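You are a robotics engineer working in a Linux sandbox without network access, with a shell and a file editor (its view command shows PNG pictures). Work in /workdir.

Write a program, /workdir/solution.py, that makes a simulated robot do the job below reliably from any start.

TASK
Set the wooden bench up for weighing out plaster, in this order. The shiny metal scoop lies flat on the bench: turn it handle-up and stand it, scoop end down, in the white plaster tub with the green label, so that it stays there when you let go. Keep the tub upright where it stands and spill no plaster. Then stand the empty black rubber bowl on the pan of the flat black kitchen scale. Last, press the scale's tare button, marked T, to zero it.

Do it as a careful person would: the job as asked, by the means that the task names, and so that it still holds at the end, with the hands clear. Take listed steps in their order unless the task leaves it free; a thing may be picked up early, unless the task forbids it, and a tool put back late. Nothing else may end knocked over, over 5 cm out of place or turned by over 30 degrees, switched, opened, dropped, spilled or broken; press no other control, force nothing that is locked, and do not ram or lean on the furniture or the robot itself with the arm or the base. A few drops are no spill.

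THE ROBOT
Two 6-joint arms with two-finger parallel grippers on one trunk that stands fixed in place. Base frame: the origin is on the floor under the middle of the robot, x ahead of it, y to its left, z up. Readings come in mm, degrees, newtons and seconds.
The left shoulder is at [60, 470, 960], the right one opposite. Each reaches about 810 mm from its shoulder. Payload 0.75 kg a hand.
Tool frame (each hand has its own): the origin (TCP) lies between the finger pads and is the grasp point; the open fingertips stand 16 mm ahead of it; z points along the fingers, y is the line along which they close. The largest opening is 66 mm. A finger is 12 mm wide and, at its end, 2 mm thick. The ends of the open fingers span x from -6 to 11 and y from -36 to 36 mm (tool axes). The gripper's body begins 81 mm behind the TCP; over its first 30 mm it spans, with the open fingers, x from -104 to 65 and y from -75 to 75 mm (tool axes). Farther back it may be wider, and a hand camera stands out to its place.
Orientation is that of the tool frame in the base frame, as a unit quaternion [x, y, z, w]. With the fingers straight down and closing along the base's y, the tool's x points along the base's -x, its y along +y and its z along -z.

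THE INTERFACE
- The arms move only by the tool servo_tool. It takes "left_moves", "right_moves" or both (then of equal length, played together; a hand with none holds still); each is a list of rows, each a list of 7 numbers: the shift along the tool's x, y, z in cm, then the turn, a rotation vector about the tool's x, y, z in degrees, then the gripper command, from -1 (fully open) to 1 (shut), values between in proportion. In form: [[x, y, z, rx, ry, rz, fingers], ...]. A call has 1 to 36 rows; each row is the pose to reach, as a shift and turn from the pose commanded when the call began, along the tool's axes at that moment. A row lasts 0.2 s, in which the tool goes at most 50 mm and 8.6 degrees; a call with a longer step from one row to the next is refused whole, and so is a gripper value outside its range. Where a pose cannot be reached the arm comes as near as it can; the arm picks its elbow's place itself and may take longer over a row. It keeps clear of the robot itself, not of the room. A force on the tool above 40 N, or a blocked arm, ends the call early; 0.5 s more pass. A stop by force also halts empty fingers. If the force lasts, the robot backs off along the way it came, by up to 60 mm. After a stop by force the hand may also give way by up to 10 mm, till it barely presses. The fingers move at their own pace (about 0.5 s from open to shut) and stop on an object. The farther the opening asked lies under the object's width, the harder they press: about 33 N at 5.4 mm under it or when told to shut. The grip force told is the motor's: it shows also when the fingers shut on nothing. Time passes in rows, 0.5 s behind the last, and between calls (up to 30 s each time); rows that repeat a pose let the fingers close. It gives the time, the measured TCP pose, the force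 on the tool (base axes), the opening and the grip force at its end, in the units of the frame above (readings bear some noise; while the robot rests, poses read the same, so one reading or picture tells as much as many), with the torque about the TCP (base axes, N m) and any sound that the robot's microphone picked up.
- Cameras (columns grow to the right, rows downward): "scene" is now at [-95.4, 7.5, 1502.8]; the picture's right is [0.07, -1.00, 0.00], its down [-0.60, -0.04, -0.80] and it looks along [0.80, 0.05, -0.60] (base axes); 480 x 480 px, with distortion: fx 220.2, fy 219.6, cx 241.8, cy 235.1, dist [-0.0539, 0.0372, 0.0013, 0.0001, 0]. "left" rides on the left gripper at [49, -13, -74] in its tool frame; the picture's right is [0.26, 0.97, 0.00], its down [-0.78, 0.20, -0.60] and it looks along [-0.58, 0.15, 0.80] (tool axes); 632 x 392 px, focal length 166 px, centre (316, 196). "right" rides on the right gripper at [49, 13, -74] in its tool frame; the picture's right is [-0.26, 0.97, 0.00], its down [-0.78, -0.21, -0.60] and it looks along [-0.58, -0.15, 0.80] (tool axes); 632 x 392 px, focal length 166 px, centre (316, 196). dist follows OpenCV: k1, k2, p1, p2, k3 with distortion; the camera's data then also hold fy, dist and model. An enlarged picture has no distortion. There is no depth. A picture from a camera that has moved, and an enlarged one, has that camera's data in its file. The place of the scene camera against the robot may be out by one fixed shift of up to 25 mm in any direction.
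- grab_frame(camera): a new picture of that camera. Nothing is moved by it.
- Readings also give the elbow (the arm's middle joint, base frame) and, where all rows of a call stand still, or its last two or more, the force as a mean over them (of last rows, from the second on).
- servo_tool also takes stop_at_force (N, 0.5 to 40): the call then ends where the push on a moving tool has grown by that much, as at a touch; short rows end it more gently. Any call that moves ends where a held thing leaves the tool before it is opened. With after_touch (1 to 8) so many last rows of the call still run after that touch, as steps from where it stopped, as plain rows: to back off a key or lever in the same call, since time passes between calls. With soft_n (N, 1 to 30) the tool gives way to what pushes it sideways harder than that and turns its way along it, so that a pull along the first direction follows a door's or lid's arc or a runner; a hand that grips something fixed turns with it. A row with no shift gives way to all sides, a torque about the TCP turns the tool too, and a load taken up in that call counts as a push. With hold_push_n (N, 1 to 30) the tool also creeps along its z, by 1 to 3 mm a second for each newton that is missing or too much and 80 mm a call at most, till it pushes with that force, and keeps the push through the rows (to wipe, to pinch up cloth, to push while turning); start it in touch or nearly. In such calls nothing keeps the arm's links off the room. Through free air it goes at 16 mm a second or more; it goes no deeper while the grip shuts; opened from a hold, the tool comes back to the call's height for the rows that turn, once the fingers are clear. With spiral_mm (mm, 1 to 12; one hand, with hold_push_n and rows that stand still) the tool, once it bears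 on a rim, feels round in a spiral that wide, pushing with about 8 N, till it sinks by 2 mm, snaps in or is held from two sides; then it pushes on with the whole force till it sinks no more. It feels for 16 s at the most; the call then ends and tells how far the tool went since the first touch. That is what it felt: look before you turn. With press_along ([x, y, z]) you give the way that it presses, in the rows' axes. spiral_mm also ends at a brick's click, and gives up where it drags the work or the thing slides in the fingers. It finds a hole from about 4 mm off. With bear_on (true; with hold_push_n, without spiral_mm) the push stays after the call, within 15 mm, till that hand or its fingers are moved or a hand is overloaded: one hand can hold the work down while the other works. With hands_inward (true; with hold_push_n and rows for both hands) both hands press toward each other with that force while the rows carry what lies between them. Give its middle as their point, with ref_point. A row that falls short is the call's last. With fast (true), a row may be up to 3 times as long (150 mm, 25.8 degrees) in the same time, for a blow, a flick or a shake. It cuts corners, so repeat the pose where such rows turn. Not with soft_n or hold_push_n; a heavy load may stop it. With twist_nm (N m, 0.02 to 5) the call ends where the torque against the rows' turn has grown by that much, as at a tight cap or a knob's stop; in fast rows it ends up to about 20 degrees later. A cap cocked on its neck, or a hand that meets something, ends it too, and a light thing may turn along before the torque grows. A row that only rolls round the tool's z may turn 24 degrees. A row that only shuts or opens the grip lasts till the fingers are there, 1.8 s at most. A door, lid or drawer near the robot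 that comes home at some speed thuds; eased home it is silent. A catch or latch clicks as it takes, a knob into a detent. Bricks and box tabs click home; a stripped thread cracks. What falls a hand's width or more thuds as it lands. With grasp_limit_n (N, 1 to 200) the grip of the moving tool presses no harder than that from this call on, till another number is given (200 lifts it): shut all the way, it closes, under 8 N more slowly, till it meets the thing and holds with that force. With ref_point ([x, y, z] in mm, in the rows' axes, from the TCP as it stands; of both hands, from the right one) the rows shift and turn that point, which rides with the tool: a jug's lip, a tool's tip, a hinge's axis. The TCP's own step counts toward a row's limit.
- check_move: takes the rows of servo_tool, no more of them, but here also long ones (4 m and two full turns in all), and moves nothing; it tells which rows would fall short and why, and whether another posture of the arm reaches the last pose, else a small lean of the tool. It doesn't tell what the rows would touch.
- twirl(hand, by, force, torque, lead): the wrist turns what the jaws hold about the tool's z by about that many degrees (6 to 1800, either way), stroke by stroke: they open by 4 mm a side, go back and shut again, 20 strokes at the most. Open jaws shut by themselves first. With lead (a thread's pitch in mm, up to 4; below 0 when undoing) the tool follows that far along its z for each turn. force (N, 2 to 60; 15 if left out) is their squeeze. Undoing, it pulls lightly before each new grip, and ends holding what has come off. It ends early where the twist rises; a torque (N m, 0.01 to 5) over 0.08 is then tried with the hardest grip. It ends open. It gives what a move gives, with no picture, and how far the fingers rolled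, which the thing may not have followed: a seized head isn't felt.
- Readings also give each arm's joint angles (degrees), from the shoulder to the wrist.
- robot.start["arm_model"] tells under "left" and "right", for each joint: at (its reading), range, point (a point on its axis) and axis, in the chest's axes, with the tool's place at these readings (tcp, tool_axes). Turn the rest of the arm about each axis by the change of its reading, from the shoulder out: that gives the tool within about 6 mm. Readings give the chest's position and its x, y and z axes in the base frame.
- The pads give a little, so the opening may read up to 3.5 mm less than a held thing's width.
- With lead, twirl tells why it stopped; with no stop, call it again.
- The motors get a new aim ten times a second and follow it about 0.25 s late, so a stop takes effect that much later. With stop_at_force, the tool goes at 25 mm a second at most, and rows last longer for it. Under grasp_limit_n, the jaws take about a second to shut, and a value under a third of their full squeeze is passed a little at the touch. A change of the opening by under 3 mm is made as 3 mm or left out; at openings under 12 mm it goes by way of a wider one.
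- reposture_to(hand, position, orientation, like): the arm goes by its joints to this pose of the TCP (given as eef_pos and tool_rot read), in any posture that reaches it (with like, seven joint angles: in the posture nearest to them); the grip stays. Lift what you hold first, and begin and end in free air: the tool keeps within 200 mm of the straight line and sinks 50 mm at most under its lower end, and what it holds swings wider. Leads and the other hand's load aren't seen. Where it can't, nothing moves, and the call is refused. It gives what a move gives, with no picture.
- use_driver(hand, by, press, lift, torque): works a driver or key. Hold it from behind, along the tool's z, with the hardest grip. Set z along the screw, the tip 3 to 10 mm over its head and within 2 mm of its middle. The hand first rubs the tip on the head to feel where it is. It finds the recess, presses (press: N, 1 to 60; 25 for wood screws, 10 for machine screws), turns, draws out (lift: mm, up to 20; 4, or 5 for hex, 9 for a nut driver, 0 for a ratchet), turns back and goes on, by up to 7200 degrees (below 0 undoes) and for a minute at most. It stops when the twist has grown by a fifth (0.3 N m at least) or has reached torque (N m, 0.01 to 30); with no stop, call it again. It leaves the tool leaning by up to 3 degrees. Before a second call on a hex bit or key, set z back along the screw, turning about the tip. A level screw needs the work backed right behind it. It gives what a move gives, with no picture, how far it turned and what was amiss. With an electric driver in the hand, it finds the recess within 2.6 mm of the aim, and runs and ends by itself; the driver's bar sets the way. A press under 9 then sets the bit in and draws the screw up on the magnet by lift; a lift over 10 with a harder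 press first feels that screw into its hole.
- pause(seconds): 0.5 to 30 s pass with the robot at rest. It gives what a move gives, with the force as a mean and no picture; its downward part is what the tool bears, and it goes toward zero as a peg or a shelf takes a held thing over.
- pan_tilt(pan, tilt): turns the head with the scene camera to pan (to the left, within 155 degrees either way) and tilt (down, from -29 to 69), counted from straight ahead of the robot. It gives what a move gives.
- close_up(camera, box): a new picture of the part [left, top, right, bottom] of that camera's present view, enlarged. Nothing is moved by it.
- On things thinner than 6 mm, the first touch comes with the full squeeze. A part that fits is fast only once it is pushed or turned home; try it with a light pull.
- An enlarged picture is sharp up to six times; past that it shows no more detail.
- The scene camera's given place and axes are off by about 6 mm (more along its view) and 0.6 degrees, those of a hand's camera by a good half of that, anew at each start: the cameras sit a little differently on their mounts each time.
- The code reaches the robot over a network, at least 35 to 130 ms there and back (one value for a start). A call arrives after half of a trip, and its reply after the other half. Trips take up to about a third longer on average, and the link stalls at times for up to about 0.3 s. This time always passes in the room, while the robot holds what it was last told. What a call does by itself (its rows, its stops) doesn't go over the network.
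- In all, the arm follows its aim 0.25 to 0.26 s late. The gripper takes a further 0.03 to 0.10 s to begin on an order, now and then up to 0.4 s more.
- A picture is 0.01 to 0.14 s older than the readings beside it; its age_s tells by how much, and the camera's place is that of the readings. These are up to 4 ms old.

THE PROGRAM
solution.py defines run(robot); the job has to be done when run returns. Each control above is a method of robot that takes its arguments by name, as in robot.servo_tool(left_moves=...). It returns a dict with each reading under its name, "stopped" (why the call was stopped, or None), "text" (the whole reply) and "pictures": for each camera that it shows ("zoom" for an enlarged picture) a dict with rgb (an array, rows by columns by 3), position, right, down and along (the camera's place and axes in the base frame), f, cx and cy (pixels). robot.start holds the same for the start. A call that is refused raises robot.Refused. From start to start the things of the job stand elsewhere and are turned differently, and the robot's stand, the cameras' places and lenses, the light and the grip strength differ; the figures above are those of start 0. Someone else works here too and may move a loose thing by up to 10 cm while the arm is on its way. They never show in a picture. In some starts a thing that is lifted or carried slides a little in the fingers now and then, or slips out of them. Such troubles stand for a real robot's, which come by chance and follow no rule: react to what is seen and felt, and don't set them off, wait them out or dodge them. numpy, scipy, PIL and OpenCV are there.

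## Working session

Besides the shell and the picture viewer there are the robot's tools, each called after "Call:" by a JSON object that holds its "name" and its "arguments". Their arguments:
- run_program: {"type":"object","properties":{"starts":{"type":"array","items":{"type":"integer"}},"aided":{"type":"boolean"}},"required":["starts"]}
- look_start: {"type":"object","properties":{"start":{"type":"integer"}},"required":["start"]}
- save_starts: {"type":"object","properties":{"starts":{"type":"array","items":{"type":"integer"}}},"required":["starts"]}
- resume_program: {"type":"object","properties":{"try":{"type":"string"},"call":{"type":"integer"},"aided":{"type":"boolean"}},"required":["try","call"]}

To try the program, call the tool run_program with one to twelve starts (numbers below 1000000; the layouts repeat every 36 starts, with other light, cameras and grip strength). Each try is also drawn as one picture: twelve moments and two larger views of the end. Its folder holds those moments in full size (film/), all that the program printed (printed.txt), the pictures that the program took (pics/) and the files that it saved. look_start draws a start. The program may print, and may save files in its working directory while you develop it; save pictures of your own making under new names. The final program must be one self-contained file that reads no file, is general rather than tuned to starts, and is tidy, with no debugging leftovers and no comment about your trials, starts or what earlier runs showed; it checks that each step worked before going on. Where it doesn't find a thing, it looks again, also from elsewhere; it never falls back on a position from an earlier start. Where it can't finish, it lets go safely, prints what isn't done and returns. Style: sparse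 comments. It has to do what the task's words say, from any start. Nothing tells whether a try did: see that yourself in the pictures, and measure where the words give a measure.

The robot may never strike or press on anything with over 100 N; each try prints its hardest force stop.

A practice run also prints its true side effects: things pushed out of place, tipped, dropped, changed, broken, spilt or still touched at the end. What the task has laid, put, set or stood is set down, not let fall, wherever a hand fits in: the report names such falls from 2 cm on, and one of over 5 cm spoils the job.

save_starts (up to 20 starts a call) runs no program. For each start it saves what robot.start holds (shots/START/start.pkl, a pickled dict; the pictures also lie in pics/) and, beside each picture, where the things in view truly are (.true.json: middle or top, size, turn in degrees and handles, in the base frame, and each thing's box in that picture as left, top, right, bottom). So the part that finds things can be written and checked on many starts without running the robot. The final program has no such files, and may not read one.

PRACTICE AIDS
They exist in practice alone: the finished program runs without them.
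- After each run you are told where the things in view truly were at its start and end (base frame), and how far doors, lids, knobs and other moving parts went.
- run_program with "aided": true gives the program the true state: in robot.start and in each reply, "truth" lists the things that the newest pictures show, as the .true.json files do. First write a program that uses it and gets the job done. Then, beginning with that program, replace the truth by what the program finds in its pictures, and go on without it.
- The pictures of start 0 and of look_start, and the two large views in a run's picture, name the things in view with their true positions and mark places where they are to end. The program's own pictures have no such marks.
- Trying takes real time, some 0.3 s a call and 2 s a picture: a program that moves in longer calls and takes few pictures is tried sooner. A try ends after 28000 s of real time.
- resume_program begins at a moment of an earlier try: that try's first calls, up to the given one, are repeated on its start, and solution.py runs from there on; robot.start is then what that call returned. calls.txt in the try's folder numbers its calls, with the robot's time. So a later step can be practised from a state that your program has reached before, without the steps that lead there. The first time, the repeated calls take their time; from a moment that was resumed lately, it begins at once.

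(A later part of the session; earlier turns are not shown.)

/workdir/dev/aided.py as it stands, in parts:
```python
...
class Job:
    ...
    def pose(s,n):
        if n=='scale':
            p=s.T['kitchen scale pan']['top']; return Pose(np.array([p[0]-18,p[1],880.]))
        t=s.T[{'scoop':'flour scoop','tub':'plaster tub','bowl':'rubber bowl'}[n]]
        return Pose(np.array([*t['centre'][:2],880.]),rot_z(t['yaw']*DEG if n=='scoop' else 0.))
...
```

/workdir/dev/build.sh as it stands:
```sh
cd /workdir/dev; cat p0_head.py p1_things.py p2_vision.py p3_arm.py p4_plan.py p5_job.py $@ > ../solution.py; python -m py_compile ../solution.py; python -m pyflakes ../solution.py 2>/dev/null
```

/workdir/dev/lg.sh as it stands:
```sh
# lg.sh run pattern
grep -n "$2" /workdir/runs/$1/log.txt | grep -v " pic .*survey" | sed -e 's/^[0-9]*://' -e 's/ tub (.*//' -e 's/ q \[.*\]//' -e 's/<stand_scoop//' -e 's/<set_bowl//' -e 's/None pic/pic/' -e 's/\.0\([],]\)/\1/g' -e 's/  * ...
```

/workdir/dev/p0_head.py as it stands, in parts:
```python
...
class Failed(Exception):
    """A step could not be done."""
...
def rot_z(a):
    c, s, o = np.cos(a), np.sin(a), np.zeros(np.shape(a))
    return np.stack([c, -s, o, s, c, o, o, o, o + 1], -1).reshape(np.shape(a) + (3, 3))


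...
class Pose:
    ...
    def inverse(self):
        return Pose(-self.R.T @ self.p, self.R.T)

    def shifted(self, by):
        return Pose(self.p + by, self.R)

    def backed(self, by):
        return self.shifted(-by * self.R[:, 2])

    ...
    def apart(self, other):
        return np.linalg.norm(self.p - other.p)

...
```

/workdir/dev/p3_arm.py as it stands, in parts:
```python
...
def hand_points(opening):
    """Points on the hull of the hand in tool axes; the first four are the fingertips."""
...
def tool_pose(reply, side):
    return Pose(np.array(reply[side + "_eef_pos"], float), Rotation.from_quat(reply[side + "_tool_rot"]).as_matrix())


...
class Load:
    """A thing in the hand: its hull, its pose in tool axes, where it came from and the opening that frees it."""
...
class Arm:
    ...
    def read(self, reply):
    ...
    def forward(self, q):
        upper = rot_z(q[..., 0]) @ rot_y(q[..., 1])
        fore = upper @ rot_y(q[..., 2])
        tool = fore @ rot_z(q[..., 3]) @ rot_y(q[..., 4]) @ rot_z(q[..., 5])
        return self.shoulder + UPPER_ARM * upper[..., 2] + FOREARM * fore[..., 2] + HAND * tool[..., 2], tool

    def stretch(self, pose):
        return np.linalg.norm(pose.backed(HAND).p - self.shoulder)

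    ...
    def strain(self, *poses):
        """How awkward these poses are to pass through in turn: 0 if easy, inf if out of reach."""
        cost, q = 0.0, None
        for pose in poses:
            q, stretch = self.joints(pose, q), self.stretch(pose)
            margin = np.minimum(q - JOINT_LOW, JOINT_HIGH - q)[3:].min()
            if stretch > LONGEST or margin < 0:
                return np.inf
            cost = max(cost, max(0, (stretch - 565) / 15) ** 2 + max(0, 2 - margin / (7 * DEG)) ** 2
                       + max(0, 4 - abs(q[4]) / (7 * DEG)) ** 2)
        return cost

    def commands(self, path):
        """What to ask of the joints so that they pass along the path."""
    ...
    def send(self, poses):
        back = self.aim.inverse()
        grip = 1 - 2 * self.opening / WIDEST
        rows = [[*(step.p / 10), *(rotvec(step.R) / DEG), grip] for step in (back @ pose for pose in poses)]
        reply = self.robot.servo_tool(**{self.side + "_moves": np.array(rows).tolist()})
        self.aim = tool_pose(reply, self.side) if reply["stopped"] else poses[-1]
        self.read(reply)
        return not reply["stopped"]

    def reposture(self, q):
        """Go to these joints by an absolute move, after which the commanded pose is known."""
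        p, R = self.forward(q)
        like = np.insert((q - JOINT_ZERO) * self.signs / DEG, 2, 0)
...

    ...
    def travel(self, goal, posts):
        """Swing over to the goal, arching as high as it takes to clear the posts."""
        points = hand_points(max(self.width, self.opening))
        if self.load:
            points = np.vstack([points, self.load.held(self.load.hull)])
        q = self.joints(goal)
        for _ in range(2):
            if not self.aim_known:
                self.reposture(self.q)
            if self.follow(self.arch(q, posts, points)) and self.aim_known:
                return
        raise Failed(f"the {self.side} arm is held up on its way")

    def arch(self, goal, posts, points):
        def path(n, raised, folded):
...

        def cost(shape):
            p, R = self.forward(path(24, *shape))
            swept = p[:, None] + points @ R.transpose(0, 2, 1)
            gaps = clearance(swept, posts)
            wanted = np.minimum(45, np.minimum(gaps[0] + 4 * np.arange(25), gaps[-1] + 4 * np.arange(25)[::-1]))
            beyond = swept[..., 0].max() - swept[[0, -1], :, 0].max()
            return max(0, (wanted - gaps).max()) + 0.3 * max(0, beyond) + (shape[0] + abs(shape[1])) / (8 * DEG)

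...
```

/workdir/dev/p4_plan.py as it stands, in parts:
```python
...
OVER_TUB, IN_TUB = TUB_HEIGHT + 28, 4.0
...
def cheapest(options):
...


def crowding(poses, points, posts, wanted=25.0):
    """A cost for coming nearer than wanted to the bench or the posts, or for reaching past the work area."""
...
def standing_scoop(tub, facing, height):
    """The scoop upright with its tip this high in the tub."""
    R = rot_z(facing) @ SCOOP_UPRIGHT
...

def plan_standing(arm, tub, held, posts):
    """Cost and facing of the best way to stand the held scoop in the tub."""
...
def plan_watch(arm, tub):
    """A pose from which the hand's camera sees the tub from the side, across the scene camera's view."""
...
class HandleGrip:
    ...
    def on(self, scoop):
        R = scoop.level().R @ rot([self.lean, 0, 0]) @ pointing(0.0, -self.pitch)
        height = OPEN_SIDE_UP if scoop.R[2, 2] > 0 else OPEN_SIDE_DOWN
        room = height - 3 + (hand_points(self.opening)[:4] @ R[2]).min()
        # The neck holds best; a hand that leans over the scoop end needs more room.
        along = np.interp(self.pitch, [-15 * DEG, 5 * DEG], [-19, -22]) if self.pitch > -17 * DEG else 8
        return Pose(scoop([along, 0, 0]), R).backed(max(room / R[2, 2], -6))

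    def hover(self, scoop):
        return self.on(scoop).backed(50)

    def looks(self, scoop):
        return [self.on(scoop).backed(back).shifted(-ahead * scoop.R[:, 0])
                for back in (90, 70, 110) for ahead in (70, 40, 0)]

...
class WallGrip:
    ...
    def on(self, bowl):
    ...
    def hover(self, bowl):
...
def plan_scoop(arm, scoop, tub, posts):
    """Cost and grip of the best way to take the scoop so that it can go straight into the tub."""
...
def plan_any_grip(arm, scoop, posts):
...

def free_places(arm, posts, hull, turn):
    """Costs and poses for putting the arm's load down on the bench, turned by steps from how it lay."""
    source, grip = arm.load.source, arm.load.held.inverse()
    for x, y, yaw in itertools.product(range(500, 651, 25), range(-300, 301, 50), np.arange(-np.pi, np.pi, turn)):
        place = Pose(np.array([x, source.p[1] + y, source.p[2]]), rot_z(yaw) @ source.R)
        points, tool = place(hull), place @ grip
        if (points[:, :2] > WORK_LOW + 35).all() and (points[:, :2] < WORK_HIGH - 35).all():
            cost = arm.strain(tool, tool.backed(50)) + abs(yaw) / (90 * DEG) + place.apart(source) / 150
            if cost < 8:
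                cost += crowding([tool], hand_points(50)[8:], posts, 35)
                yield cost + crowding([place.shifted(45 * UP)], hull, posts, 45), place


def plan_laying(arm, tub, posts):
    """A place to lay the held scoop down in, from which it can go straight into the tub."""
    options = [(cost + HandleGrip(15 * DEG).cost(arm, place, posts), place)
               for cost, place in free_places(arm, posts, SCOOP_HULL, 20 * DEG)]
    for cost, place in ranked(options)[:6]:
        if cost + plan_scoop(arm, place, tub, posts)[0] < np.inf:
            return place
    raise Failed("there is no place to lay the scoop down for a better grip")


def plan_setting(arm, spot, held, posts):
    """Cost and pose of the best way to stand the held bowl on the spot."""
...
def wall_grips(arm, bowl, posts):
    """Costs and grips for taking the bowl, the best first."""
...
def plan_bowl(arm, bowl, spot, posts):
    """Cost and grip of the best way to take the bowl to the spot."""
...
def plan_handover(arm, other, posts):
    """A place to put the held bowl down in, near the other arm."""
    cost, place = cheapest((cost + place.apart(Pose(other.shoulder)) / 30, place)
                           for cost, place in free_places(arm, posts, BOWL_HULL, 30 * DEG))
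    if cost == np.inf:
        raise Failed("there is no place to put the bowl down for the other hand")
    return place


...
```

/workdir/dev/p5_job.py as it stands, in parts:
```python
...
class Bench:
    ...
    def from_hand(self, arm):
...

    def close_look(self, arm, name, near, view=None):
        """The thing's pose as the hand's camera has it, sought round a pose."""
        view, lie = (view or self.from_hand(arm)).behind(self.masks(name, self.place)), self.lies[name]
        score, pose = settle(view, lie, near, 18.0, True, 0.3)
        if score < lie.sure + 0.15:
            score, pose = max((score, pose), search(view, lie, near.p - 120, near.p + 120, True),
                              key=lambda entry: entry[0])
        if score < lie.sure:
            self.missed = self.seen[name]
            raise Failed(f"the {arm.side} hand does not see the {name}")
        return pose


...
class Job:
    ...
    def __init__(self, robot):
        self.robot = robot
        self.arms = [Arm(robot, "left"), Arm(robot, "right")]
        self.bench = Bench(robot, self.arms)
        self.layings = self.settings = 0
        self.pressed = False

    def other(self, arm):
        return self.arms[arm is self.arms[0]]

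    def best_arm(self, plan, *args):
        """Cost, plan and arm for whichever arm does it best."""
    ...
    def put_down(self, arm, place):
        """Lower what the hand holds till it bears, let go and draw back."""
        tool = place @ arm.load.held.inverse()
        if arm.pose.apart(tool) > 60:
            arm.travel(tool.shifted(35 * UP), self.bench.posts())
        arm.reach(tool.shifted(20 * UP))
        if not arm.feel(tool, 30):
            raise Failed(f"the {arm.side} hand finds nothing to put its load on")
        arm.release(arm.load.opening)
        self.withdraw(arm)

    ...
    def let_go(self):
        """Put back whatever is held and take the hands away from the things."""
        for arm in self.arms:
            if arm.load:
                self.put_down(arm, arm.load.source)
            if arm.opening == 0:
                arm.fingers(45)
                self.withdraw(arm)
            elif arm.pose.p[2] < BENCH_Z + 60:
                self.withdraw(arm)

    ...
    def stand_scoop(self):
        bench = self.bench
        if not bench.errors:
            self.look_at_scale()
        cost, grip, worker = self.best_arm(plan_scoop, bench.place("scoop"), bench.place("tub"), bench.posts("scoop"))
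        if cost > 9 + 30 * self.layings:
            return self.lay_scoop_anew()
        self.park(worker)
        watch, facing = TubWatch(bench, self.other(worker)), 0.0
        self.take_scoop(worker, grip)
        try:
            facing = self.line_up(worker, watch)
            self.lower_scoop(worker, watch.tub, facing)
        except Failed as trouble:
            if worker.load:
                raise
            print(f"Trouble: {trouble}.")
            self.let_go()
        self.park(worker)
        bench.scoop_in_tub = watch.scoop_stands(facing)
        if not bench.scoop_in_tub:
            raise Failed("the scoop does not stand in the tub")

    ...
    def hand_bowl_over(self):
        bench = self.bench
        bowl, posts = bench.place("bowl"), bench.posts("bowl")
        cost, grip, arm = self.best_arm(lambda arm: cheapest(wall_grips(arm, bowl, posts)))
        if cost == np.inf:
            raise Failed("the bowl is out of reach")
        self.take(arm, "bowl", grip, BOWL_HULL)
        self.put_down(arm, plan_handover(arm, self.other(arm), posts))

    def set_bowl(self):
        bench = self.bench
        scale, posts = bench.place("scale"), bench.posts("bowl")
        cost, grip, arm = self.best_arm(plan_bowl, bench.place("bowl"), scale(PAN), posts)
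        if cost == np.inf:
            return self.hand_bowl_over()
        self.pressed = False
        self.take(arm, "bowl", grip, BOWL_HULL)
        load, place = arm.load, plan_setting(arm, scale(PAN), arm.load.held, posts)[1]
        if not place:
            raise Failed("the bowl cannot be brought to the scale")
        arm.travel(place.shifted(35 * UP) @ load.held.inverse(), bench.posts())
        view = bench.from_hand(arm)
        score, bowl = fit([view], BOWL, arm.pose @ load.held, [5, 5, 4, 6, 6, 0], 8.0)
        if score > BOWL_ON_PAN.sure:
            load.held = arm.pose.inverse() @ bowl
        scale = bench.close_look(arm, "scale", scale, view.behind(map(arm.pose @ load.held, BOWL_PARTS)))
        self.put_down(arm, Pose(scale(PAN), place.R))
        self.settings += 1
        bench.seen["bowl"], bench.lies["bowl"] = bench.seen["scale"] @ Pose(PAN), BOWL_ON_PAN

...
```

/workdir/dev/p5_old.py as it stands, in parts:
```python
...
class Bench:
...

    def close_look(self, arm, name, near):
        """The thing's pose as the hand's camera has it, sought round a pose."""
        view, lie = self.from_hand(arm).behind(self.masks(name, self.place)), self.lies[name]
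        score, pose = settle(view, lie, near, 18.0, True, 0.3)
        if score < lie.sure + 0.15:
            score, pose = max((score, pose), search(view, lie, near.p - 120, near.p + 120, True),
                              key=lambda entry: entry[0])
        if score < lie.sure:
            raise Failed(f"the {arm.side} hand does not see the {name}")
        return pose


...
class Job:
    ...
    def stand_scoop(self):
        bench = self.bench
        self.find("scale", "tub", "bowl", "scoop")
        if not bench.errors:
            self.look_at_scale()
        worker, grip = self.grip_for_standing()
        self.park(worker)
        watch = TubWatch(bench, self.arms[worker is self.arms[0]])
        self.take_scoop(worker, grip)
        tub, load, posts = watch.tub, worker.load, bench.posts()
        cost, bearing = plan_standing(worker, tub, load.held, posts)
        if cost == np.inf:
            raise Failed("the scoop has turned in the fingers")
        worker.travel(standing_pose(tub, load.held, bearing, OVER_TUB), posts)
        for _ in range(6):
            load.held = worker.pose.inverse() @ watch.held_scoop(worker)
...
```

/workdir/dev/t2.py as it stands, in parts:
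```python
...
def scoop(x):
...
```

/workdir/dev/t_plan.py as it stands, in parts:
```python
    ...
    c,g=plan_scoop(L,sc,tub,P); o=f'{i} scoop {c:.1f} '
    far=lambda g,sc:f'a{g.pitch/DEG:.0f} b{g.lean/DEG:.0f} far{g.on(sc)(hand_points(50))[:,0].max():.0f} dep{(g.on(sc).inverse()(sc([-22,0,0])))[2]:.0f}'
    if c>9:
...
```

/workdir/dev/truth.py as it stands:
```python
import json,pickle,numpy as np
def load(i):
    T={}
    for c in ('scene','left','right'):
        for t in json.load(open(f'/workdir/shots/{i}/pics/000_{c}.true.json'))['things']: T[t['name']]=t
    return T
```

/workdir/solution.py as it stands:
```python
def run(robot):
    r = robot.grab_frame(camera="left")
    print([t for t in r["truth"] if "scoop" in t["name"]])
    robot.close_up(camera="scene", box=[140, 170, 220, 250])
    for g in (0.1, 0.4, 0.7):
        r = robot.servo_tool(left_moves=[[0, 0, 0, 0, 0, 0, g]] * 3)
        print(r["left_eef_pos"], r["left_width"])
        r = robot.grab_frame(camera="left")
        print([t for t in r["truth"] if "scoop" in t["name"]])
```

View /workdir/m.png

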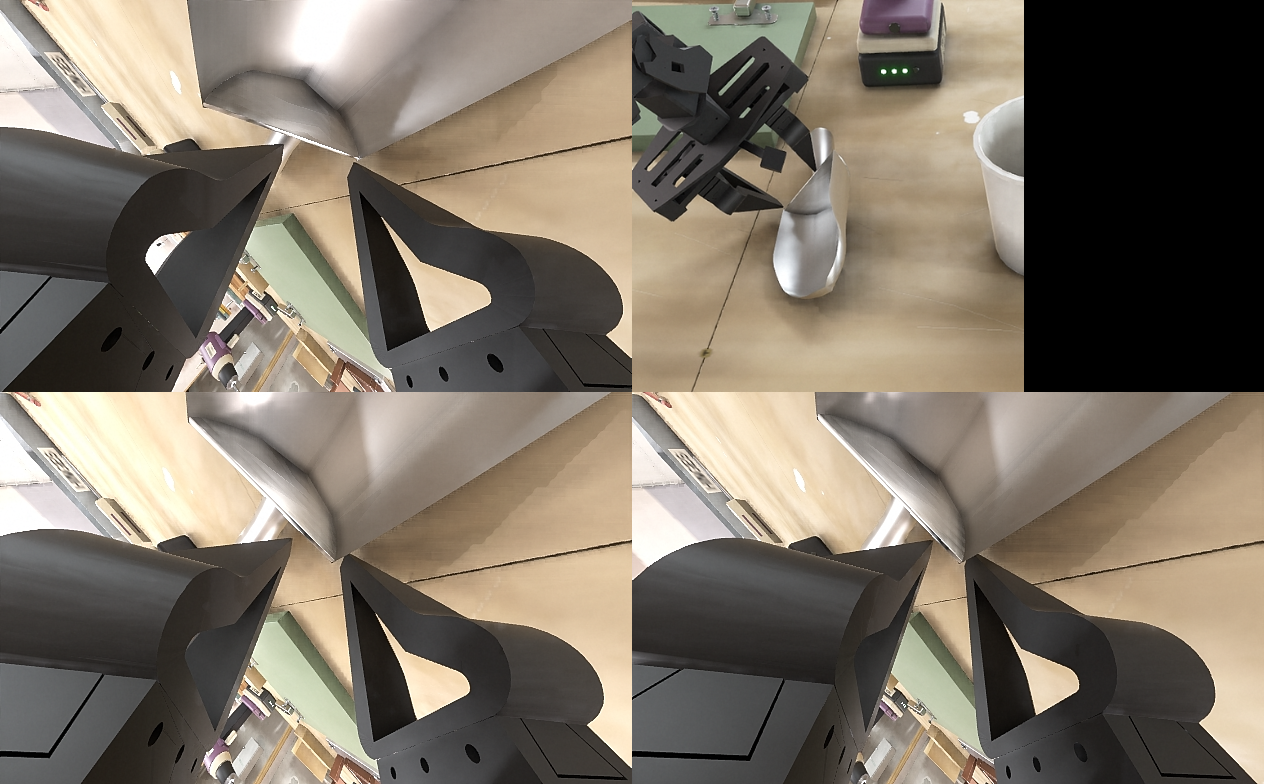

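```bash
cd /workdir/dev && export OMP_NUM_THREADS=1 OPENBLAS_NUM_THREADS=1 && python - <<'E'
s=open('p4_plan.py').read()
s=s.replace("along = np.interp(self.pitch, [-15 * DEG, 5 * DEG], [-19, -22])","along = np.interp(self.pitch, [-15 * DEG, 15 * DEG], [-15, -20])")
s=s.replace('''        return self.on(scoop).backed(50)
''','''        return self.on(scoop).shifted(-52 * replace(self, pitch=max(self.pitch, 0)).on(scoop).R[:, 2])
''')
s=s.replace('''        return [self.on(scoop).backed(back).shifted(-ahead * scoop.R[:, 0])
                for back in (90, 70, 110) for ahead in (70, 40, 0)]''','''        return [self.hover(scoop).backed(back).shifted(-ahead * scoop.R[:, 0])
                for back in (40, 20, 60) for ahead in (70, 40, 0)]''')
a=s.index('def free_places'); b=s.index('def plan_laying')
s=s[:a]+'''def free_places(arm, posts, turn):
    """Costs and poses for putting the arm's load down on the bench, turned by steps from how it lay."""
    source, grip, hull = arm.load.source, arm.load.held.inverse(), arm.load.hull
    z = BENCH_Z - (hull @ source.R[2]).min()
    for x, y, yaw in itertools.product(range(500, 651, 25), range(-300, 301, 50), np.arange(-np.pi, np.pi, turn)):
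        place = Pose(np.array([x, source.p[1] + y, z]), rot_z(yaw) @ source.R)
        points, tool = place(hull), place @ grip
        if (points[:, :2] > WORK_LOW + 35).all() and (points[:, :2] < WORK_HIGH - 35).all():
            cost = arm.strain(tool, tool.backed(50)) + abs(yaw) / (90 * DEG) + place.apart(source) / 150
            if cost < 8:
                cost += crowding([tool], hand_points(50)[8:], posts, 35)
                yield cost + crowding([place.shifted(45 * UP)], hull, [(*post[:3], np.inf) for post in posts], 45), place


'''+s[b:]
s=s.replace("free_places(arm, posts, SCOOP_HULL, 20 * DEG)","free_places(arm, posts, 20 * DEG)").replace("free_places(arm, posts, BOWL_HULL, 30 * DEG)","free_places(arm, posts, 30 * DEG)")
open('p4_plan.py','w').write(s)

s=open('p3_arm.py').read()
s=s.replace('''            cost = max(cost, max(0, (stretch - 565) / 15) ** 2 + max(0, 2 - margin / (7 * DEG)) ** 2
                       + max(0, 4 - abs(q[4]) / (7 * DEG)) ** 2)
''','''            awkward = [(stretch - 562) / 14, (stretch - 584) / 3, 2 - margin / (7 * DEG), 4 - abs(q[4]) / (7 * DEG)]
            cost = max(cost, (np.maximum(awkward, 0) ** 2).sum())
''')
s=s.replace('''        self.aim = tool_pose(reply, self.side) if reply["stopped"] else poses[-1]
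''','''        self.aim = poses[-1]
        if reply["stopped"]:
            self.aim, self.aim_known = tool_pose(reply, self.side), False
''')
s=s.replace("                self.reposture(self.q)\n","                self.reposture(next(self.commands([self.q])))\n")
s=s.replace('''            p, R = self.forward(path(24, *shape))
            swept =''','''            q = path(24, *shape)
            if q[:, 2].min() < min(self.q[2], goal[2], 50 * DEG) - 2 * DEG:
                return np.inf
            p, R = self.forward(q)
            swept =''')
open('p3_arm.py','w').write(s)

s=open('p5_job.py').read()
a=s.index("        load, place = arm.load, plan_setting"); b=s.index("        self.settings += 1")
s=s[:a]+'''        place = plan_setting(arm, bench.place("scale")(PAN), arm.load.held, posts)[1]
        if not place:
            raise Failed("the bowl cannot be brought to the scale")
        self.put_down(arm, place)
'''+s[b:]
s=s.replace('''        scale, posts = bench.place("scale"), bench.posts("bowl")
        cost, grip, arm = self.best_arm(plan_bowl, bench.place("bowl"), scale(PAN), posts)
        if cost == np.inf:
''','''        posts = bench.posts("bowl")
        cost, grip, arm = self.best_arm(plan_bowl, bench.place("bowl"), bench.place("scale")(PAN), posts)
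        if cost > 20 + 30 * self.handovers:
''')
s=s.replace("self.layings = self.settings = 0","self.layings = self.handovers = self.settings = 0")
s=s.replace('''        bowl, posts = bench.place("bowl"), bench.posts("bowl")
        cost, grip, arm = self.best_arm(lambda''','''        self.handovers += 1
        bowl, posts = bench.place("bowl"), bench.posts("bowl")
        cost, grip, arm = self.best_arm(lambda''')
s=s.replace('''        if arm.pose.apart(tool) > 60:
            arm.travel(tool.shifted(35 * UP), self.bench.posts())
''','''        arm.travel(tool.shifted(35 * UP), self.bench.posts())
''')
s=s.replace('''                self.put_down(arm, arm.load.source)
''','''                cost, place = cheapest(free_places(arm, self.bench.posts(), 20 * DEG))
                self.put_down(arm, place if cost < np.inf else arm.load.source)
''')
s=s.replace('''    def close_look(self, arm, name, near, view=None):''','''    def close_look(self, arm, name, near):''').replace("(view or self.from_hand(arm)).behind","self.from_hand(arm).behind")
open('p5_job.py','w').write(s)
s=open('t_plan.py').read()
a=s.index("    far=lambda")
s=s[:a]+'''    far=lambda g,sc:f'a{g.pitch/DEG:.0f} b{g.lean/DEG:.0f} s{L.stretch(g.on(sc)):.0f}'
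    if c>9:
        c,g=plan_any_grip(L,sc,P); o+=f' ANY {c:.1f} '+far(g,sc)
        L.load=Load(SCOOP_HULL,g.on(sc).inverse()@sc,sc,50)
        sc=plan_laying(L,tub,P)
        c,g=plan_scoop(L,sc,tub,P); o+=f' lay -> {c:.1f} '
    o+=far(g,sc); h=g.on(sc).inverse()@sc
    c,b=plan_standing(L,tub,h,P); o+=f' stand {c:.1f} s{L.stretch(standing_scoop(tub,b,OVER_TUB)@h.inverse()):.0f}'
    w=plan_watch(R,tub); o+=f' watch s{R.stretch(w):.0f}'
    P=[(*tub.p[:2],80,1110)]
    c,g=plan_bowl(R,bowl,scale(PAN),P); w=g.on(bowl)
    o+=f' | bowl {c:.1f} sw{g.swing/DEG:.0f} l{g.lean/DEG:.0f} s{R.stretch(w):.0f} left {wall_grips(L,bowl,P)[0][0] if c>10 else 0:.0f}'
    print(o,flush=True)
'''
open('t_plan.py','w').write(s)
E
python t_plan.py 0 > /tmp/a0 2>&1 & cd /workdir/dev; OMP_NUM_THREADS=1 python t_plan.py 1 > /tmp/a1 2>&1; wait; sort -n /tmp/a0 /tmp/a1
```

```text
0 scoop 3.6 a15 b10 s555 stand 1.6 s573 watch s565 | bowl 0.7 sw-20 l6 s552 left 0
1 scoop 0.0 a20 b0 s464 stand 0.0 s545 watch s525 | bowl 1.6 sw30 l6 s563 left 0
2 scoop 2.3 a20 b-10 s557 stand 1.8 s574 watch s561 | bowl 2.4 sw30 l12 s567 left 0
3 scoop 0.0 a20 b0 s470 stand 0.0 s510 watch s446 | bowl 1.3 sw20 l12 s553 left 0
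4 scoop 0.0 a20 b0 s421 stand 0.0 s534 watch s560 | bowl 1.5 sw30 l6 s559 left 0
5 scoop inf  ANY 8.2 a-15 b35 s579 lay -> 0.0 a20 b0 s534 stand 0.0 s548 watch s500 | bowl 2.2 sw30 l12 s562 left 0
6 scoop 3.5 a15 b15 s518 stand 0.1 s549 watch s545 | bowl 1.5 sw30 l6 s560 left 0
7 scoop 1.5 a35 b10 s412 stand 0.0 s491 watch s490 | bowl 4.3 sw50 l6 s563 left 0
8 scoop 0.1 a20 b0 s530 stand 0.0 s491 watch s485 | bowl 2.1 sw30 l12 s561 left 0
9 scoop 1.7 a20 b-15 s572 stand 0.0 s487 watch s466 | bowl 2.8 sw-40 l6 s567 left 0
10 scoop 2.4 a15 b15 s549 stand 0.1 s417 watch s465 | bowl 3.8 sw-40 l12 s572 left 0
11 scoop 7.3 a15 b-20 s554 stand 2.3 s580 watch s559 | bowl 6.8 sw50 l12 s582 left 0
12 scoop inf  ANY 3.6 a-35 b-10 s555 lay -> 0.3 a20 b0 s545 stand 0.3 s564 watch s546 | bowl 0.7 sw-20 l6 s550 left 0
13 scoop 2.9 a15 b0 s441 stand 2.7 s576 watch s553 | bowl 2.3 sw30 l12 s566 left 0
14 scoop 0.0 a20 b0 s501 stand 0.0 s483 watch s444 | bowl 1.5 sw30 l6 s559 left 0
15 scoop inf  ANY 7.1 a-35 b-25 s571 lay -> 0.4 a20 b0 s549 stand 0.3 s563 watch s561 | bowl 6.2 sw-50 l12 s578 left 0
16 scoop 0.3 a20 b5 s564 stand 0.0 s565 watch s529 | bowl 2.7 sw-40 l6 s565 left 0
17 scoop 2.4 a15 b10 s532 stand 0.2 s484 watch s507 | bowl 0.7 sw20 l6 s553 left 0
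18 scoop 10.7  ANY 0.6 a-5 b10 s559 lay -> 0.0 a20 b0 s540 stand 0.0 s558 watch s534 | bowl 1.3 sw-20 l12 s556 left 0
19 scoop inf  ANY 3.5 a-30 b-15 s559 lay -> 0.2 a20 b-5 s536 stand 0.0 s488 watch s565 | bowl 10.8 sw50 l18 s587 left 4
20 scoop 1.6 a20 b0 s525 stand 1.6 s578 watch s553 | bowl 4.2 sw50 l6 s566 left 0
21 scoop 0.0 a20 b0 s505 stand 0.0 s551 watch s535 | bowl 4.3 sw-50 l6 s565 left 0
22 scoop 0.7 a20 b10 s545 stand 0.0 s487 watch s452 | bowl 1.0 sw20 l6 s559 left 0
23 scoop 0.9 a35 b-5 s482 stand 0.0 s506 watch s476 | bowl 1.6 sw30 l6 s563 left 0
24 scoop 0.8 a20 b5 s551 stand 0.3 s564 watch s476 | bowl 0.4 sw10 l6 s553 left 0
25 scoop 0.0 a20 b0 s454 stand 0.0 s561 watch s532 | bowl 0.6 sw20 l6 s553 left 0
26 scoop 3.2 a20 b-25 s559 stand 0.0 s532 watch s561 | bowl 2.6 sw40 l6 s562 left 0
27 scoop 5.4 a15 b25 s457 stand 0.0 s492 watch s461 | bowl 1.6 sw30 l6 s563 left 0
28 scoop 10.7  ANY 0.9 a-15 b-5 s556 lay -> 2.8 a15 b0 s548 stand 2.5 s574 watch s560 | bowl 3.4 sw40 l12 s568 left 0
29 scoop 0.2 a20 b-5 s538 stand 0.0 s529 watch s512 | bowl 1.7 sw-30 l6 s563 left 0
30 scoop 0.2 a20 b5 s535 stand 0.0 s496 watch s448 | bowl 2.5 sw30 l12 s568 left 0
31 scoop 10.0  ANY 1.9 a-15 b15 s566 lay -> 5.6 a15 b0 s541 stand 5.4 s584 watch s561 | bowl 4.4 sw-50 l6 s568 left 0
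32 scoop 31.0  ANY 5.6 a-5 b-30 s576 lay -> 0.0 a20 b0 s537 stand 0.0 s479 watch s494 | bowl 6.1 sw50 l12 s578 left 0
33 scoop 0.3 a20 b0 s563 stand 0.3 s563 watch s528 | bowl 3.3 sw40 l12 s566 left 0
34 scoop 13.6  ANY 1.5 a-15 b10 s563 lay -> 0.2 a20 b5 s533 stand 0.0 s530 watch s501 | bowl 1.5 sw30 l6 s560 left 0
35 scoop 13.7  ANY 2.0 a-5 b-15 s557 lay -> 0.2 a20 b-5 s536 stand 0.0 s486 watch s491 | bowl 1.3 sw-20 l12 s556 left 0
```

```bash
cd /workdir/dev && python - <<'E'
s=open('p5_job.py').read()
s=s.replace('''        self.put_down(arm, plan_handover(arm, self.other(arm), posts))''','''        taker = min(self.arms, key=lambda arm: bench.place("scale").apart(Pose(arm.shoulder)))
        self.put_down(arm, plan_handover(arm, taker, posts))''')
s=s.replace('''    def other(self, arm):
        return self.arms[arm is self.arms[0]]

''','').replace("self.other(worker)","self.arms[worker is self.arms[0]]")
open('p5_job.py','w').write(s)
E
sh build.sh spy.py
```

```text
(no output)
```

Call:
{"name": "run_program", "arguments": {"starts": [5,15,31,32], "aided": true}}

```text
start 5: the program ran to its end; ended at 230 s after 142 calls; force stops 0; side effects: none; picture: runs/016_start5/film.png
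truly, at the start (base frame, mm): flour scoop middle [721.0, 327.0, 901.0], turned -83.0 degrees; plaster tub middle [593.0, 70.0, 930.0], turned 14.0 degrees; rubber bowl middle [635.0, -104.0, 910.0], turned -172.0 degrees; kitchen scale pan top [628.0, -280.0, 898.0], turned -90.0 degrees; kitchen scale middle [610.0, -280.0, 889.0], turned -90.0 degrees
truly, at the end (base frame, mm): flour scoop middle [575.0, 94.0, 982.0], turned 129.0 degrees; plaster tub middle [593.0, 71.0, 930.0], turned 13.0 degrees; rubber bowl middle [620.0, -273.0, 928.0], turned -148.0 degrees; kitchen scale pan top [628.0, -280.0, 898.0], turned -90.0 degrees; kitchen scale tare button middle [524.0, -335.0, 899.0], slid to -0.0 (shut 0.0, open 2.0)
truly, parts that move: kitchen scale tare button slides from 0 (shut) to 2 (open) mm: -0 at the start, -0 to 2 on the way, -0 at the end; laser measure key slides from 0 (shut) to 4 (open) mm: -0 at the start, -0 to -0 on the way, -0 at the end; cordless driver chuck turns from 0 (shut) to 360 (open) degrees: -0 at the start, -0 to -0 on the way, -0 at the end; cordless driver trigger slides from 0 (shut) to 8 (open) mm: -0 at the start, -0 to -0 on the way, -0 at the end; fourth hinge screw slides from 0 (shut) to 10 (open) mm: 0 at the start, 0 to 0 on the way, 0 at the end; third hinge screw slides from 0 (shut) to 10 (open) mm: 0 at the start, 0 to 0 on the way, 0 at the end; cordless driver direction switch turns from 0 (shut) to 90 (open) degrees: 0 at the start, 0 to 0 on the way, 0 at the end; second hinge screw slides from 0 (shut) to 10 (open) mm: 0 at the start, 0 to 0 on the way, 0 at the end
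Done.
calls 142 pics 46 clock 212.3 cpu 26

start 15: the program ran to its end; ended at 243 s after 137 calls; force stops 0; side effects: none; picture: runs/016_start15/film.png
truly, at the start (base frame, mm): flour scoop middle [680.0, 342.0, 901.0], turned 11.0 degrees; plaster tub middle [690.0, 181.0, 930.0], turned -9.0 degrees; rubber bowl middle [625.0, 16.0, 910.0], turned 159.0 degrees; kitchen scale pan top [578.0, -180.0, 898.0], turned -90.0 degrees; kitchen scale tare button middle [474.0, -235.0, 899.0], slid to -0.0 (shut 0.0, open 2.0); kitchen scale middle [560.0, -180.0, 889.0], turned -90.0 degrees
truly, at the end (base frame, mm): flour scoop middle [668.0, 203.0, 984.0], turned 129.0 degrees; plaster tub middle [690.0, 182.0, 930.0], turned -9.0 degrees; rubber bowl middle [584.0, -173.0, 928.0], turned 125.0 degrees; kitchen scale tare button middle [474.0, -235.0, 899.0], slid to -0.0 (shut 0.0, open 2.0)
truly, parts that move: kitchen scale tare button slides from 0 (shut) to 2 (open) mm: -0 at the start, -0 to 1.8 on the way, -0 at the end; laser measure key slides from 0 (shut) to 4 (open) mm: -0 at the start, -0 to -0 on the way, -0 at the end; cordless driver chuck turns from 0 (shut) to 360 (open) degrees: -0 at the start, -0 to -0 on the way, -0 at the end; cordless driver trigger slides from 0 (shut) to 8 (open) mm: -0 at the start, -0 to -0 on the way, -0 at the end; cordless driver direction switch turns from 0 (shut) to 90 (open) degrees: 0 at the start, 0 to 0 on the way, 0 at the end; fourth hinge screw slides from 0 (shut) to 10 (open) mm: 0 at the start, 0 to 0 on the way, 0 at the end; third hinge screw slides from 0 (shut) to 10 (open) mm: 0 at the start, 0 to 0 on the way, 0 at the end; second hinge screw slides from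 0 (shut) to 10 (open) mm: 0 at the start, 0 to 0 on the way, 0 at the end
Done.
calls 137 pics 45 clock 225.3 cpu 25

start 31: the program ran to its end; ended at 925 s after 392 calls; force stops 0; side effects: scoop on the floor; scoop was dropped, not set down; picture: runs/016_start31/film.png
truly, at the start (base frame, mm): flour scoop middle [654.0, 398.0, 901.0], turned -78.0 degrees; plaster tub middle [731.0, 159.0, 930.0], turned 0.0 degrees; rubber bowl middle [652.0, -46.0, 910.0], turned -9.0 degrees; kitchen scale pan top [628.0, -230.0, 898.0], turned -90.0 degrees
truly, at the end (base frame, mm): flour scoop middle [325.0, 128.0, 34.0], turned 12.0 degrees; plaster tub middle [731.0, 159.0, 930.0], turned 0.0 degrees; rubber bowl middle [652.0, -46.0, 910.0], turned -9.0 degrees; kitchen scale pan top [628.0, -230.0, 898.0], turned -90.0 degrees
truly, parts that move: kitchen scale tare button slides from 0 (shut) to 2 (open) mm: -0 at the start, -0 to -0 on the way, -0 at the end; cordless driver chuck turns from 0 (shut) to 360 (open) degrees: -0 at the start, -0 to -0 on the way, -0 at the end; cordless driver trigger slides from 0 (shut) to 8 (open) mm: -0 at the start, -0 to -0 on the way, -0 at the end; fourth hinge screw slides from 0 (shut) to 10 (open) mm: 0 at the start, 0 to 0 on the way, 0 at the end; third hinge screw slides from 0 (shut) to 10 (open) mm: 0 at the start, 0 to 0 on the way, 0 at the end; cordless driver direction switch turns from 0 (shut) to 90 (open) degrees: 0 at the start, 0 to 0 on the way, 0 at the end; second hinge screw slides from 0 (shut) to 10 (open) mm: 0 at the start, 0 to 0 on the way, 0 at the end; first hinge screw slides from 0 (shut) to 10 (open) mm: 0 at the start, 0 to 0 on the way, 0 at the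 end
   NOTE 62 travel<line_up<stand_scoop ['stopped in row 15 (left hand): the held thing left the tool; the commanded pose is now the measured one']
Trouble: the left hand has lost its hold.
Trouble: the scoop does not stand in the tub.
   NOTE 96 travel<line_up<stand_scoop ['heard: thud', 'stopped in row 8 (left hand): the held thing left the tool; the commanded pose is now the measured one']
Trouble: the left hand has lost its hold.
Trouble: the scoop does not stand in the tub.
Trouble: the left hand does not see the scoop.
Trouble: the left hand does not see the scoop.
Trouble: the left hand does not see the scoop.
Trouble: the left hand does not see the scoop.
Trouble: the left hand does not see the scoop.
Trouble: the left hand does not see the scoop.
Trouble: the left hand does not see the scoop.
Trouble: the left hand does not see the scoop.
Trouble: the left hand does not see the scoop.
Trouble: the left hand does not see the scoop.
Trouble: the left hand does not see the scoop.
Trouble: the left hand does not see the scoop.
Trouble: the left hand does not see the scoop.
Not done: stand the scoop in the tub; stand the bowl on the scale; tare the scale.
calls 392 pics 182 clock 915.9 cpu 143

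start 32: the program ran to its end; ended at 255 s after 152 calls; force stops 0; side effects: none; picture: runs/016_start32/film.png
truly, at the start (base frame, mm): flour scoop middle [717.0, 367.0, 901.0], turned 81.0 degrees; plaster tub middle [552.0, 151.0, 930.0], turned 93.0 degrees; rubber bowl middle [665.0, -36.0, 910.0], turned 136.0 degrees; kitchen scale pan top [628.0, -230.0, 898.0], turned -90.0 degrees
truly, at the end (base frame, mm): flour scoop middle [531.0, 172.0, 981.0], turned 137.0 degrees; plaster tub middle [552.0, 151.0, 930.0], turned 93.0 degrees; rubber bowl middle [619.0, -237.0, 928.0], turned 81.0 degrees; kitchen scale tare button middle [524.0, -285.0, 899.0], slid to -0.0 (shut 0.0, open 2.0)
truly, parts that move: kitchen scale tare button slides from 0 (shut) to 2 (open) mm: -0 at the start, -0 to 2 on the way, -0 at the end; laser measure key slides from 0 (shut) to 4 (open) mm: -0 at the start, -0 to -0 on the way, -0 at the end; cordless driver chuck turns from 0 (shut) to 360 (open) degrees: -0 at the start, -0 to -0 on the way, -0 at the end; cordless driver trigger slides from 0 (shut) to 8 (open) mm: -0 at the start, -0 to -0 on the way, -0 at the end; fourth hinge screw slides from 0 (shut) to 10 (open) mm: 0 at the start, 0 to 0 on the way, 0 at the end; third hinge screw slides from 0 (shut) to 10 (open) mm: 0 at the start, 0 to 0 on the way, 0 at the end; second hinge screw slides from 0 (shut) to 10 (open) mm: 0 at the start, 0 to 0 on the way, 0 at the end; first hinge screw slides from 0 (shut) to 10 (open) mm: 0 at the start, 0 to 0 on the way, 0 at the end
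Done.
calls 152 pics 48 clock 236.5 cpu 26
```

```bash
cd /workdir/dev && export OMP_NUM_THREADS=1 OPENBLAS_NUM_THREADS=1 && grep -v "search_scene:\(tub\|bowl\|scale\)\| pic .*survey\|feel\|views\|__init__" ../runs/016_start31/log.txt | sed -e 's/ tub (.*//' -e 's/<stand_scoop//' -e 's/<take_scoop//' -e 's/<take:scoop//' -e 's/None pic/pic/' -e 's/\.0\([],]\)/\1/g' -e 's/  */ /g' -e 's/ F \[[^]]*\]//' | cut -c1-135 | sed -n 7,72p
```

```text
 fit 25 close_look:scale<look_at_scale SCALE 0.86 [ 607. -234.3 881.6] d [ 14.7 -23. 1.6] [-0.1 0.1 -2.1]
13 26.5 travel left [619.2 418.8 995.8] w 66.0 q [1.7, 28.7, 0, 63.7, 10.5, 68.8, -76.4] 
15 pic 7 close_look:scoop scoop ([654, 398, 901], -78, 0, [[669, 334, 905]])
 fit 26 close_look:scoop SCOOP 0.6 [661.2 346.5 906.6] d [-8.1 12.4 1.6] [ 6.1 1.1 -5.9]
16 29.6 reach left [643.7 357.7 960.3] w 44.0 q [7.6, 37.6, 0, 55.3, 10.6, 68.6, -76.5] 
18 pic 8 close_look:scoop scoop ([654, 398, 901], -78, 0, [[669, 334, 905]])
 fit 27 close_look:scoop SCOOP 0.66 [666.1 341.6 908.9] d [ 5. -5. 3.9] [ 5.4 1.3 -0.1]
19 32.1 reach left [649.2 355.2 961.7] w 44.0 q [7.8, 39.1, 0, 52.4, 10.3, 69.9, -76] 
21 pic 9 close_look:scoop scoop ([654, 398, 901], -78, 0, [[669, 334, 905]])
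 fit 28 close_look:scoop SCOOP 0.66 [666.3 341.2 908.8] d [ 0.2 -0.4 3.8] [ 4.9 1.3 -0.3]
22 35.1 reach left [660.2 356.2 905.7] w 44.0 q [7.5, 44.3, 0, 53.4, 10.9, 64.9, -77.4] 
23 36.3 reach left [666.8 357. 915.4] w 44.0 q [7.3, 44.4, 0, 51.7, 11.1, 64.9, -77.7] 
24 37.3 reach left [664.1 357.6 911.9] w 44.0 q [7.3, 44.2, 0, 52.6, 11.1, 64.8, -77.7] 
25 38.7 fingers left [664. 357.6 912.3] w 15.5 q [7.3, 44.1, 0, 52.7, 11.1, 64.8, -77.7] 
26 40.3 take:scoop<lay_scoop_anew left [647.2 370.3 967.4] w 15.5 q [6.1, 38.3, 0, 52.6, 11.2, 71.1, -77.8] 
28 pic 10 take_scoop<lay_scoop_anew scoop ([642, 412, 957], -78, 1, [[657, 348, 961]])
 fit 29 take_scoop<lay_scoop_anew SCOOP 0.62 [652.5 354.3 964.5] d [ 2. -1.1 -1.7] [ 5.5 -0.3 -2.2]
29 45.3 travel<put_down<lay_scoop_anew left [581.3 357.3 940. ] w 15.5 q [5.8, 35.3, 0, 62.3, 17.6, 79.7, -115.8] 
30 46.2 reach<put_down<lay_scoop_anew left [581.4 358.4 924.6] w 15.5 q [5.6, 35.9, 0, 64.3, 17.8, 77.3, -116.9] 
35 52.3 fingers<put_down<lay_scoop_anew left [583.2 359. 902.8] w 44.5 q [5.6, 37.1, 0, 66.4, 18.1, 73.8, -117.9] 
36 54.5 withdraw<put_down<lay_scoop_anew left [582.8 370.2 986.5] w 44.5 q [4.4, 34, 0, 55.7, 17.2, 86.9, -114.8] 
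37 62.1 travel<park<steps_done left [ 250.7 639.4 1149.4] w 44.5 q [-41.5, -17.4, 0, 90.9, -0.2, 106.4, -41.6] 
38 69.3 travel<park<steps_done right [ 249.9 -639.5 1149.6] w 66.0 q [-41.6, -17.3, 0, 90.8, -0.2, 106.7, -41.9] 
 fit 53 search_scene:scoop<survey:scoop<steps_done SCOOP 0.55 [561.3 351.1 905. ] d [-0.2 0.8 0. ] [11.5 -0. -1.9]
 fit 54 search_scene:scoop<survey:scoop<steps_done SCOOP_UPTURNED 0.47 [578.6 367.4 894. ] d [17.1 17.1 0. ] [-12.8 0. 4.3]
51 93.8 travel left [601.5 397.4 992.8] w 66.0 q [13.1, 39, 0, 45.3, -15, 92.6, -99.7] 
53 pic 20 close_look:scoop scoop ([602, 396, 901], -115, 0, [[576, 336, 905]])
 fit 57 close_look:scoop SCOOP 0.65 [581. 342.5 912.8] d [7.8 7.7 7.8] [ 4.5 1.6 -3.7]
54 96.8 reach left [585.5 352.1 959.5] w 50.0 q [18.2, 37.4, 0, 54.5, -15, 86.2, -96.5] 
56 pic 21 close_look:scoop scoop ([602, 396, 901], -115, 0, [[576, 336, 905]])
 fit 58 close_look:scoop SCOOP 0.63 [581.5 338.4 912.5] d [ 0.5 -4.1 7.5] [ 1. 1.7 -0.4]
57 99.9 reach left [591.4 359.9 911.3] w 50.0 q [17.2, 39.1, 0, 60.8, -15.4, 77.8, -95.4] 
58 101.3 fingers left [591.3 360. 910. ] w 16.5 q [17.2, 39.2, 0, 60.8, -15.4, 77.8, -95.4] 
59 103.1 take:scoop left [588.5 354.1 957.2] w 16.5 q [17.7, 37.7, 0, 54.4, -14.7, 85.6, -97] 
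61 pic 22 take_scoop scoop ([601, 389, 949], -115, 1, [[575, 329, 953]])
 fit 59 take_scoop SCOOP 0.55 [581.3 330.5 961.3] d [ 1.9 -4.3 -0.9] [-3.8 -6.6 -7.3]
62 108.5 travel<line_up left [ 639.1 265.3 1104. ] w 0.0 q [19.2, 29.5, 0, 47, 0.7, 65.6, -67.8] 
63 109.9 fingers<let_go left [ 639. 265.3 1103.8] w 45.0 q [19.2, 29.5, 0, 47, 0.7, 65.6, -67.8] 
64 112.0 withdraw<let_go left [ 588.6 281.6 1186.4] w 45.0 q [19.3, 19.9, 0, 46.8, 0.9, 73.7, -67.6] 
65 112.8 reposture<travel<park left [ 588.4 281.1 1187.2] w 45.0 q [19.4, 19.9, 0, 46.7, 0.9, 73.7, -67.6] 
66 119.8 travel<park left [ 250.6 641. 1151. ] w 45.0 q [-41.7, -17.1, 0, 90.3, -0.2, 106.8, -41.9] 
 fit 62 scoop_stands SCOOP_ALOFT 0.15 [ 705.5 196.3 1057. ] d [-5. 37.2 4.7] [-1.2 -3.1 8.7]
 fit 63 scoop_stands SCOOP_ALOFT 0.07 [ 720.1 105.7 1046.6] d [ -6.1 -37.6 -5.7] [ 0. -3.5 0.7]
 fit 64 scoop_stands SCOOP_ALOFT 0.15 [ 706.7 202.9 1050.7] d [-19.6 28.1 -1.6] [ 9.8 1.3 -0.4]
 fit 65 scoop_stands SCOOP_ALOFT 0.11 [ 751.5 174.7 1037.4] d [ 9.5 15.7 -14.9] [ 0.8 0.3 -0.1]
70 130.1 travel<park<steps_done right [ 267.4 -632.7 1155. ] w 66.0 q [-40.3, -18.2, 0, 90.7, 2.9, 103.3, -43.5] 
71 131.9 travel<park<steps_done right [ 244.8 -640.6 1148.2] w 66.0 q [-43, -18.3, 0, 92, 0.3, 106, -42.3] 
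 fit 89 search_scene:scoop<survey:scoop<steps_done SCOOP 0.47 [439.9 234.6 905. ] d [-11.2 -5.4 0. ] [ 0.1 -0. -0.9]
 fit 90 search_scene:scoop<survey:scoop<steps_done SCOOP_UPTURNED 0.65 [450.5 239.3 894. ] d [-0.6 -0.7 0. ] [ 2. 0. -0.5]
84 156.5 travel left [ 513.9 352.5 1104. ] w 66.0 q [14.5, 18.2, 0, 57.4, 0.1, 96.3, -125.8] 
85 159.8 travel left [528.6 231.5 995. ] w 66.0 q [26.9, 35.6, 0, 49.5, 0.1, 93.8, -144.3] 
87 pic 34 close_look:scoop scoop ([528, 229, 894], -171, 169, [[463, 221, 890]])
 fit 93 close_look:scoop SCOOP_UPTURNED 0.59 [469.1 224.6 894.1] d [-0.9 -0.8 0.1] [-3.9 -2.3 -0.1]
88 162.9 reach left [488.3 226.2 951.9] w 50.0 q [29.5, 28.6, 0, 69.7, 0.2, 81.6, -141.8] 
90 pic 35 close_look:scoop scoop ([528, 229, 894], -171, 169, [[463, 221, 890]])
 fit 94 close_look:scoop SCOOP_UPTURNED 0.56 [467.9 221.9 892.7] d [-1.3 -2.7 -1.3] [-1.3 -1.5 0.2]
91 166.1 reach left [485.4 224.4 898.4] w 50.0 q [30.1, 30.8, 0, 76.5, -0.3, 72.7, -141] 
92 167.6 fingers left [484.7 224.5 896.8] w 15.2 q [30.1, 30.8, 0, 76.9, -0.3, 72.3, -141.1] 
93 169.4 take:scoop left [484.3 223.6 945.2] w 15.2 q [30.3, 28.4, 0, 71.3, -0.4, 80.3, -141.1] 
95 pic 36 take_scoop scoop ([527, 227, 943], -171, 170, [[462, 218, 939]])
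 fit 95 take_scoop SCOOP_UPTURNED 0.51 [465.3 216.6 942.2] d [-2.2 -4.2 1.4] [-0.2 2.4 2.2]
96 173.3 travel<line_up left [505.4 216.6 991.8] w 0.0 q [29.9, 24.8, 0, 68.7, -0.6, 77, -132.6] 
97 174.7 fingers<let_go left [505.8 216.2 991.4] w 45.5 q [29.9, 24.8, 0, 68.8, -0.6, 76.6, -132.6] 
98 176.8 withdraw<let_go left [ 493.4 224.7 1085.8] w 45.5 q [29.8, 21.3, 0, 56.4, -0.7, 90.6, -132.5] 
99 177.6 reposture<travel<park left [ 494.1 224.9 1088.2] w 45.5 q [29.8, 21.3, 0, 56, -0.9, 90.8, -132.4] 
100 185.2 travel<park left [ 299.5 614.1 1164.8] w 45.5 q [-31, -15, 0, 85.8, -0.1, 104.5, -54.8] 
```

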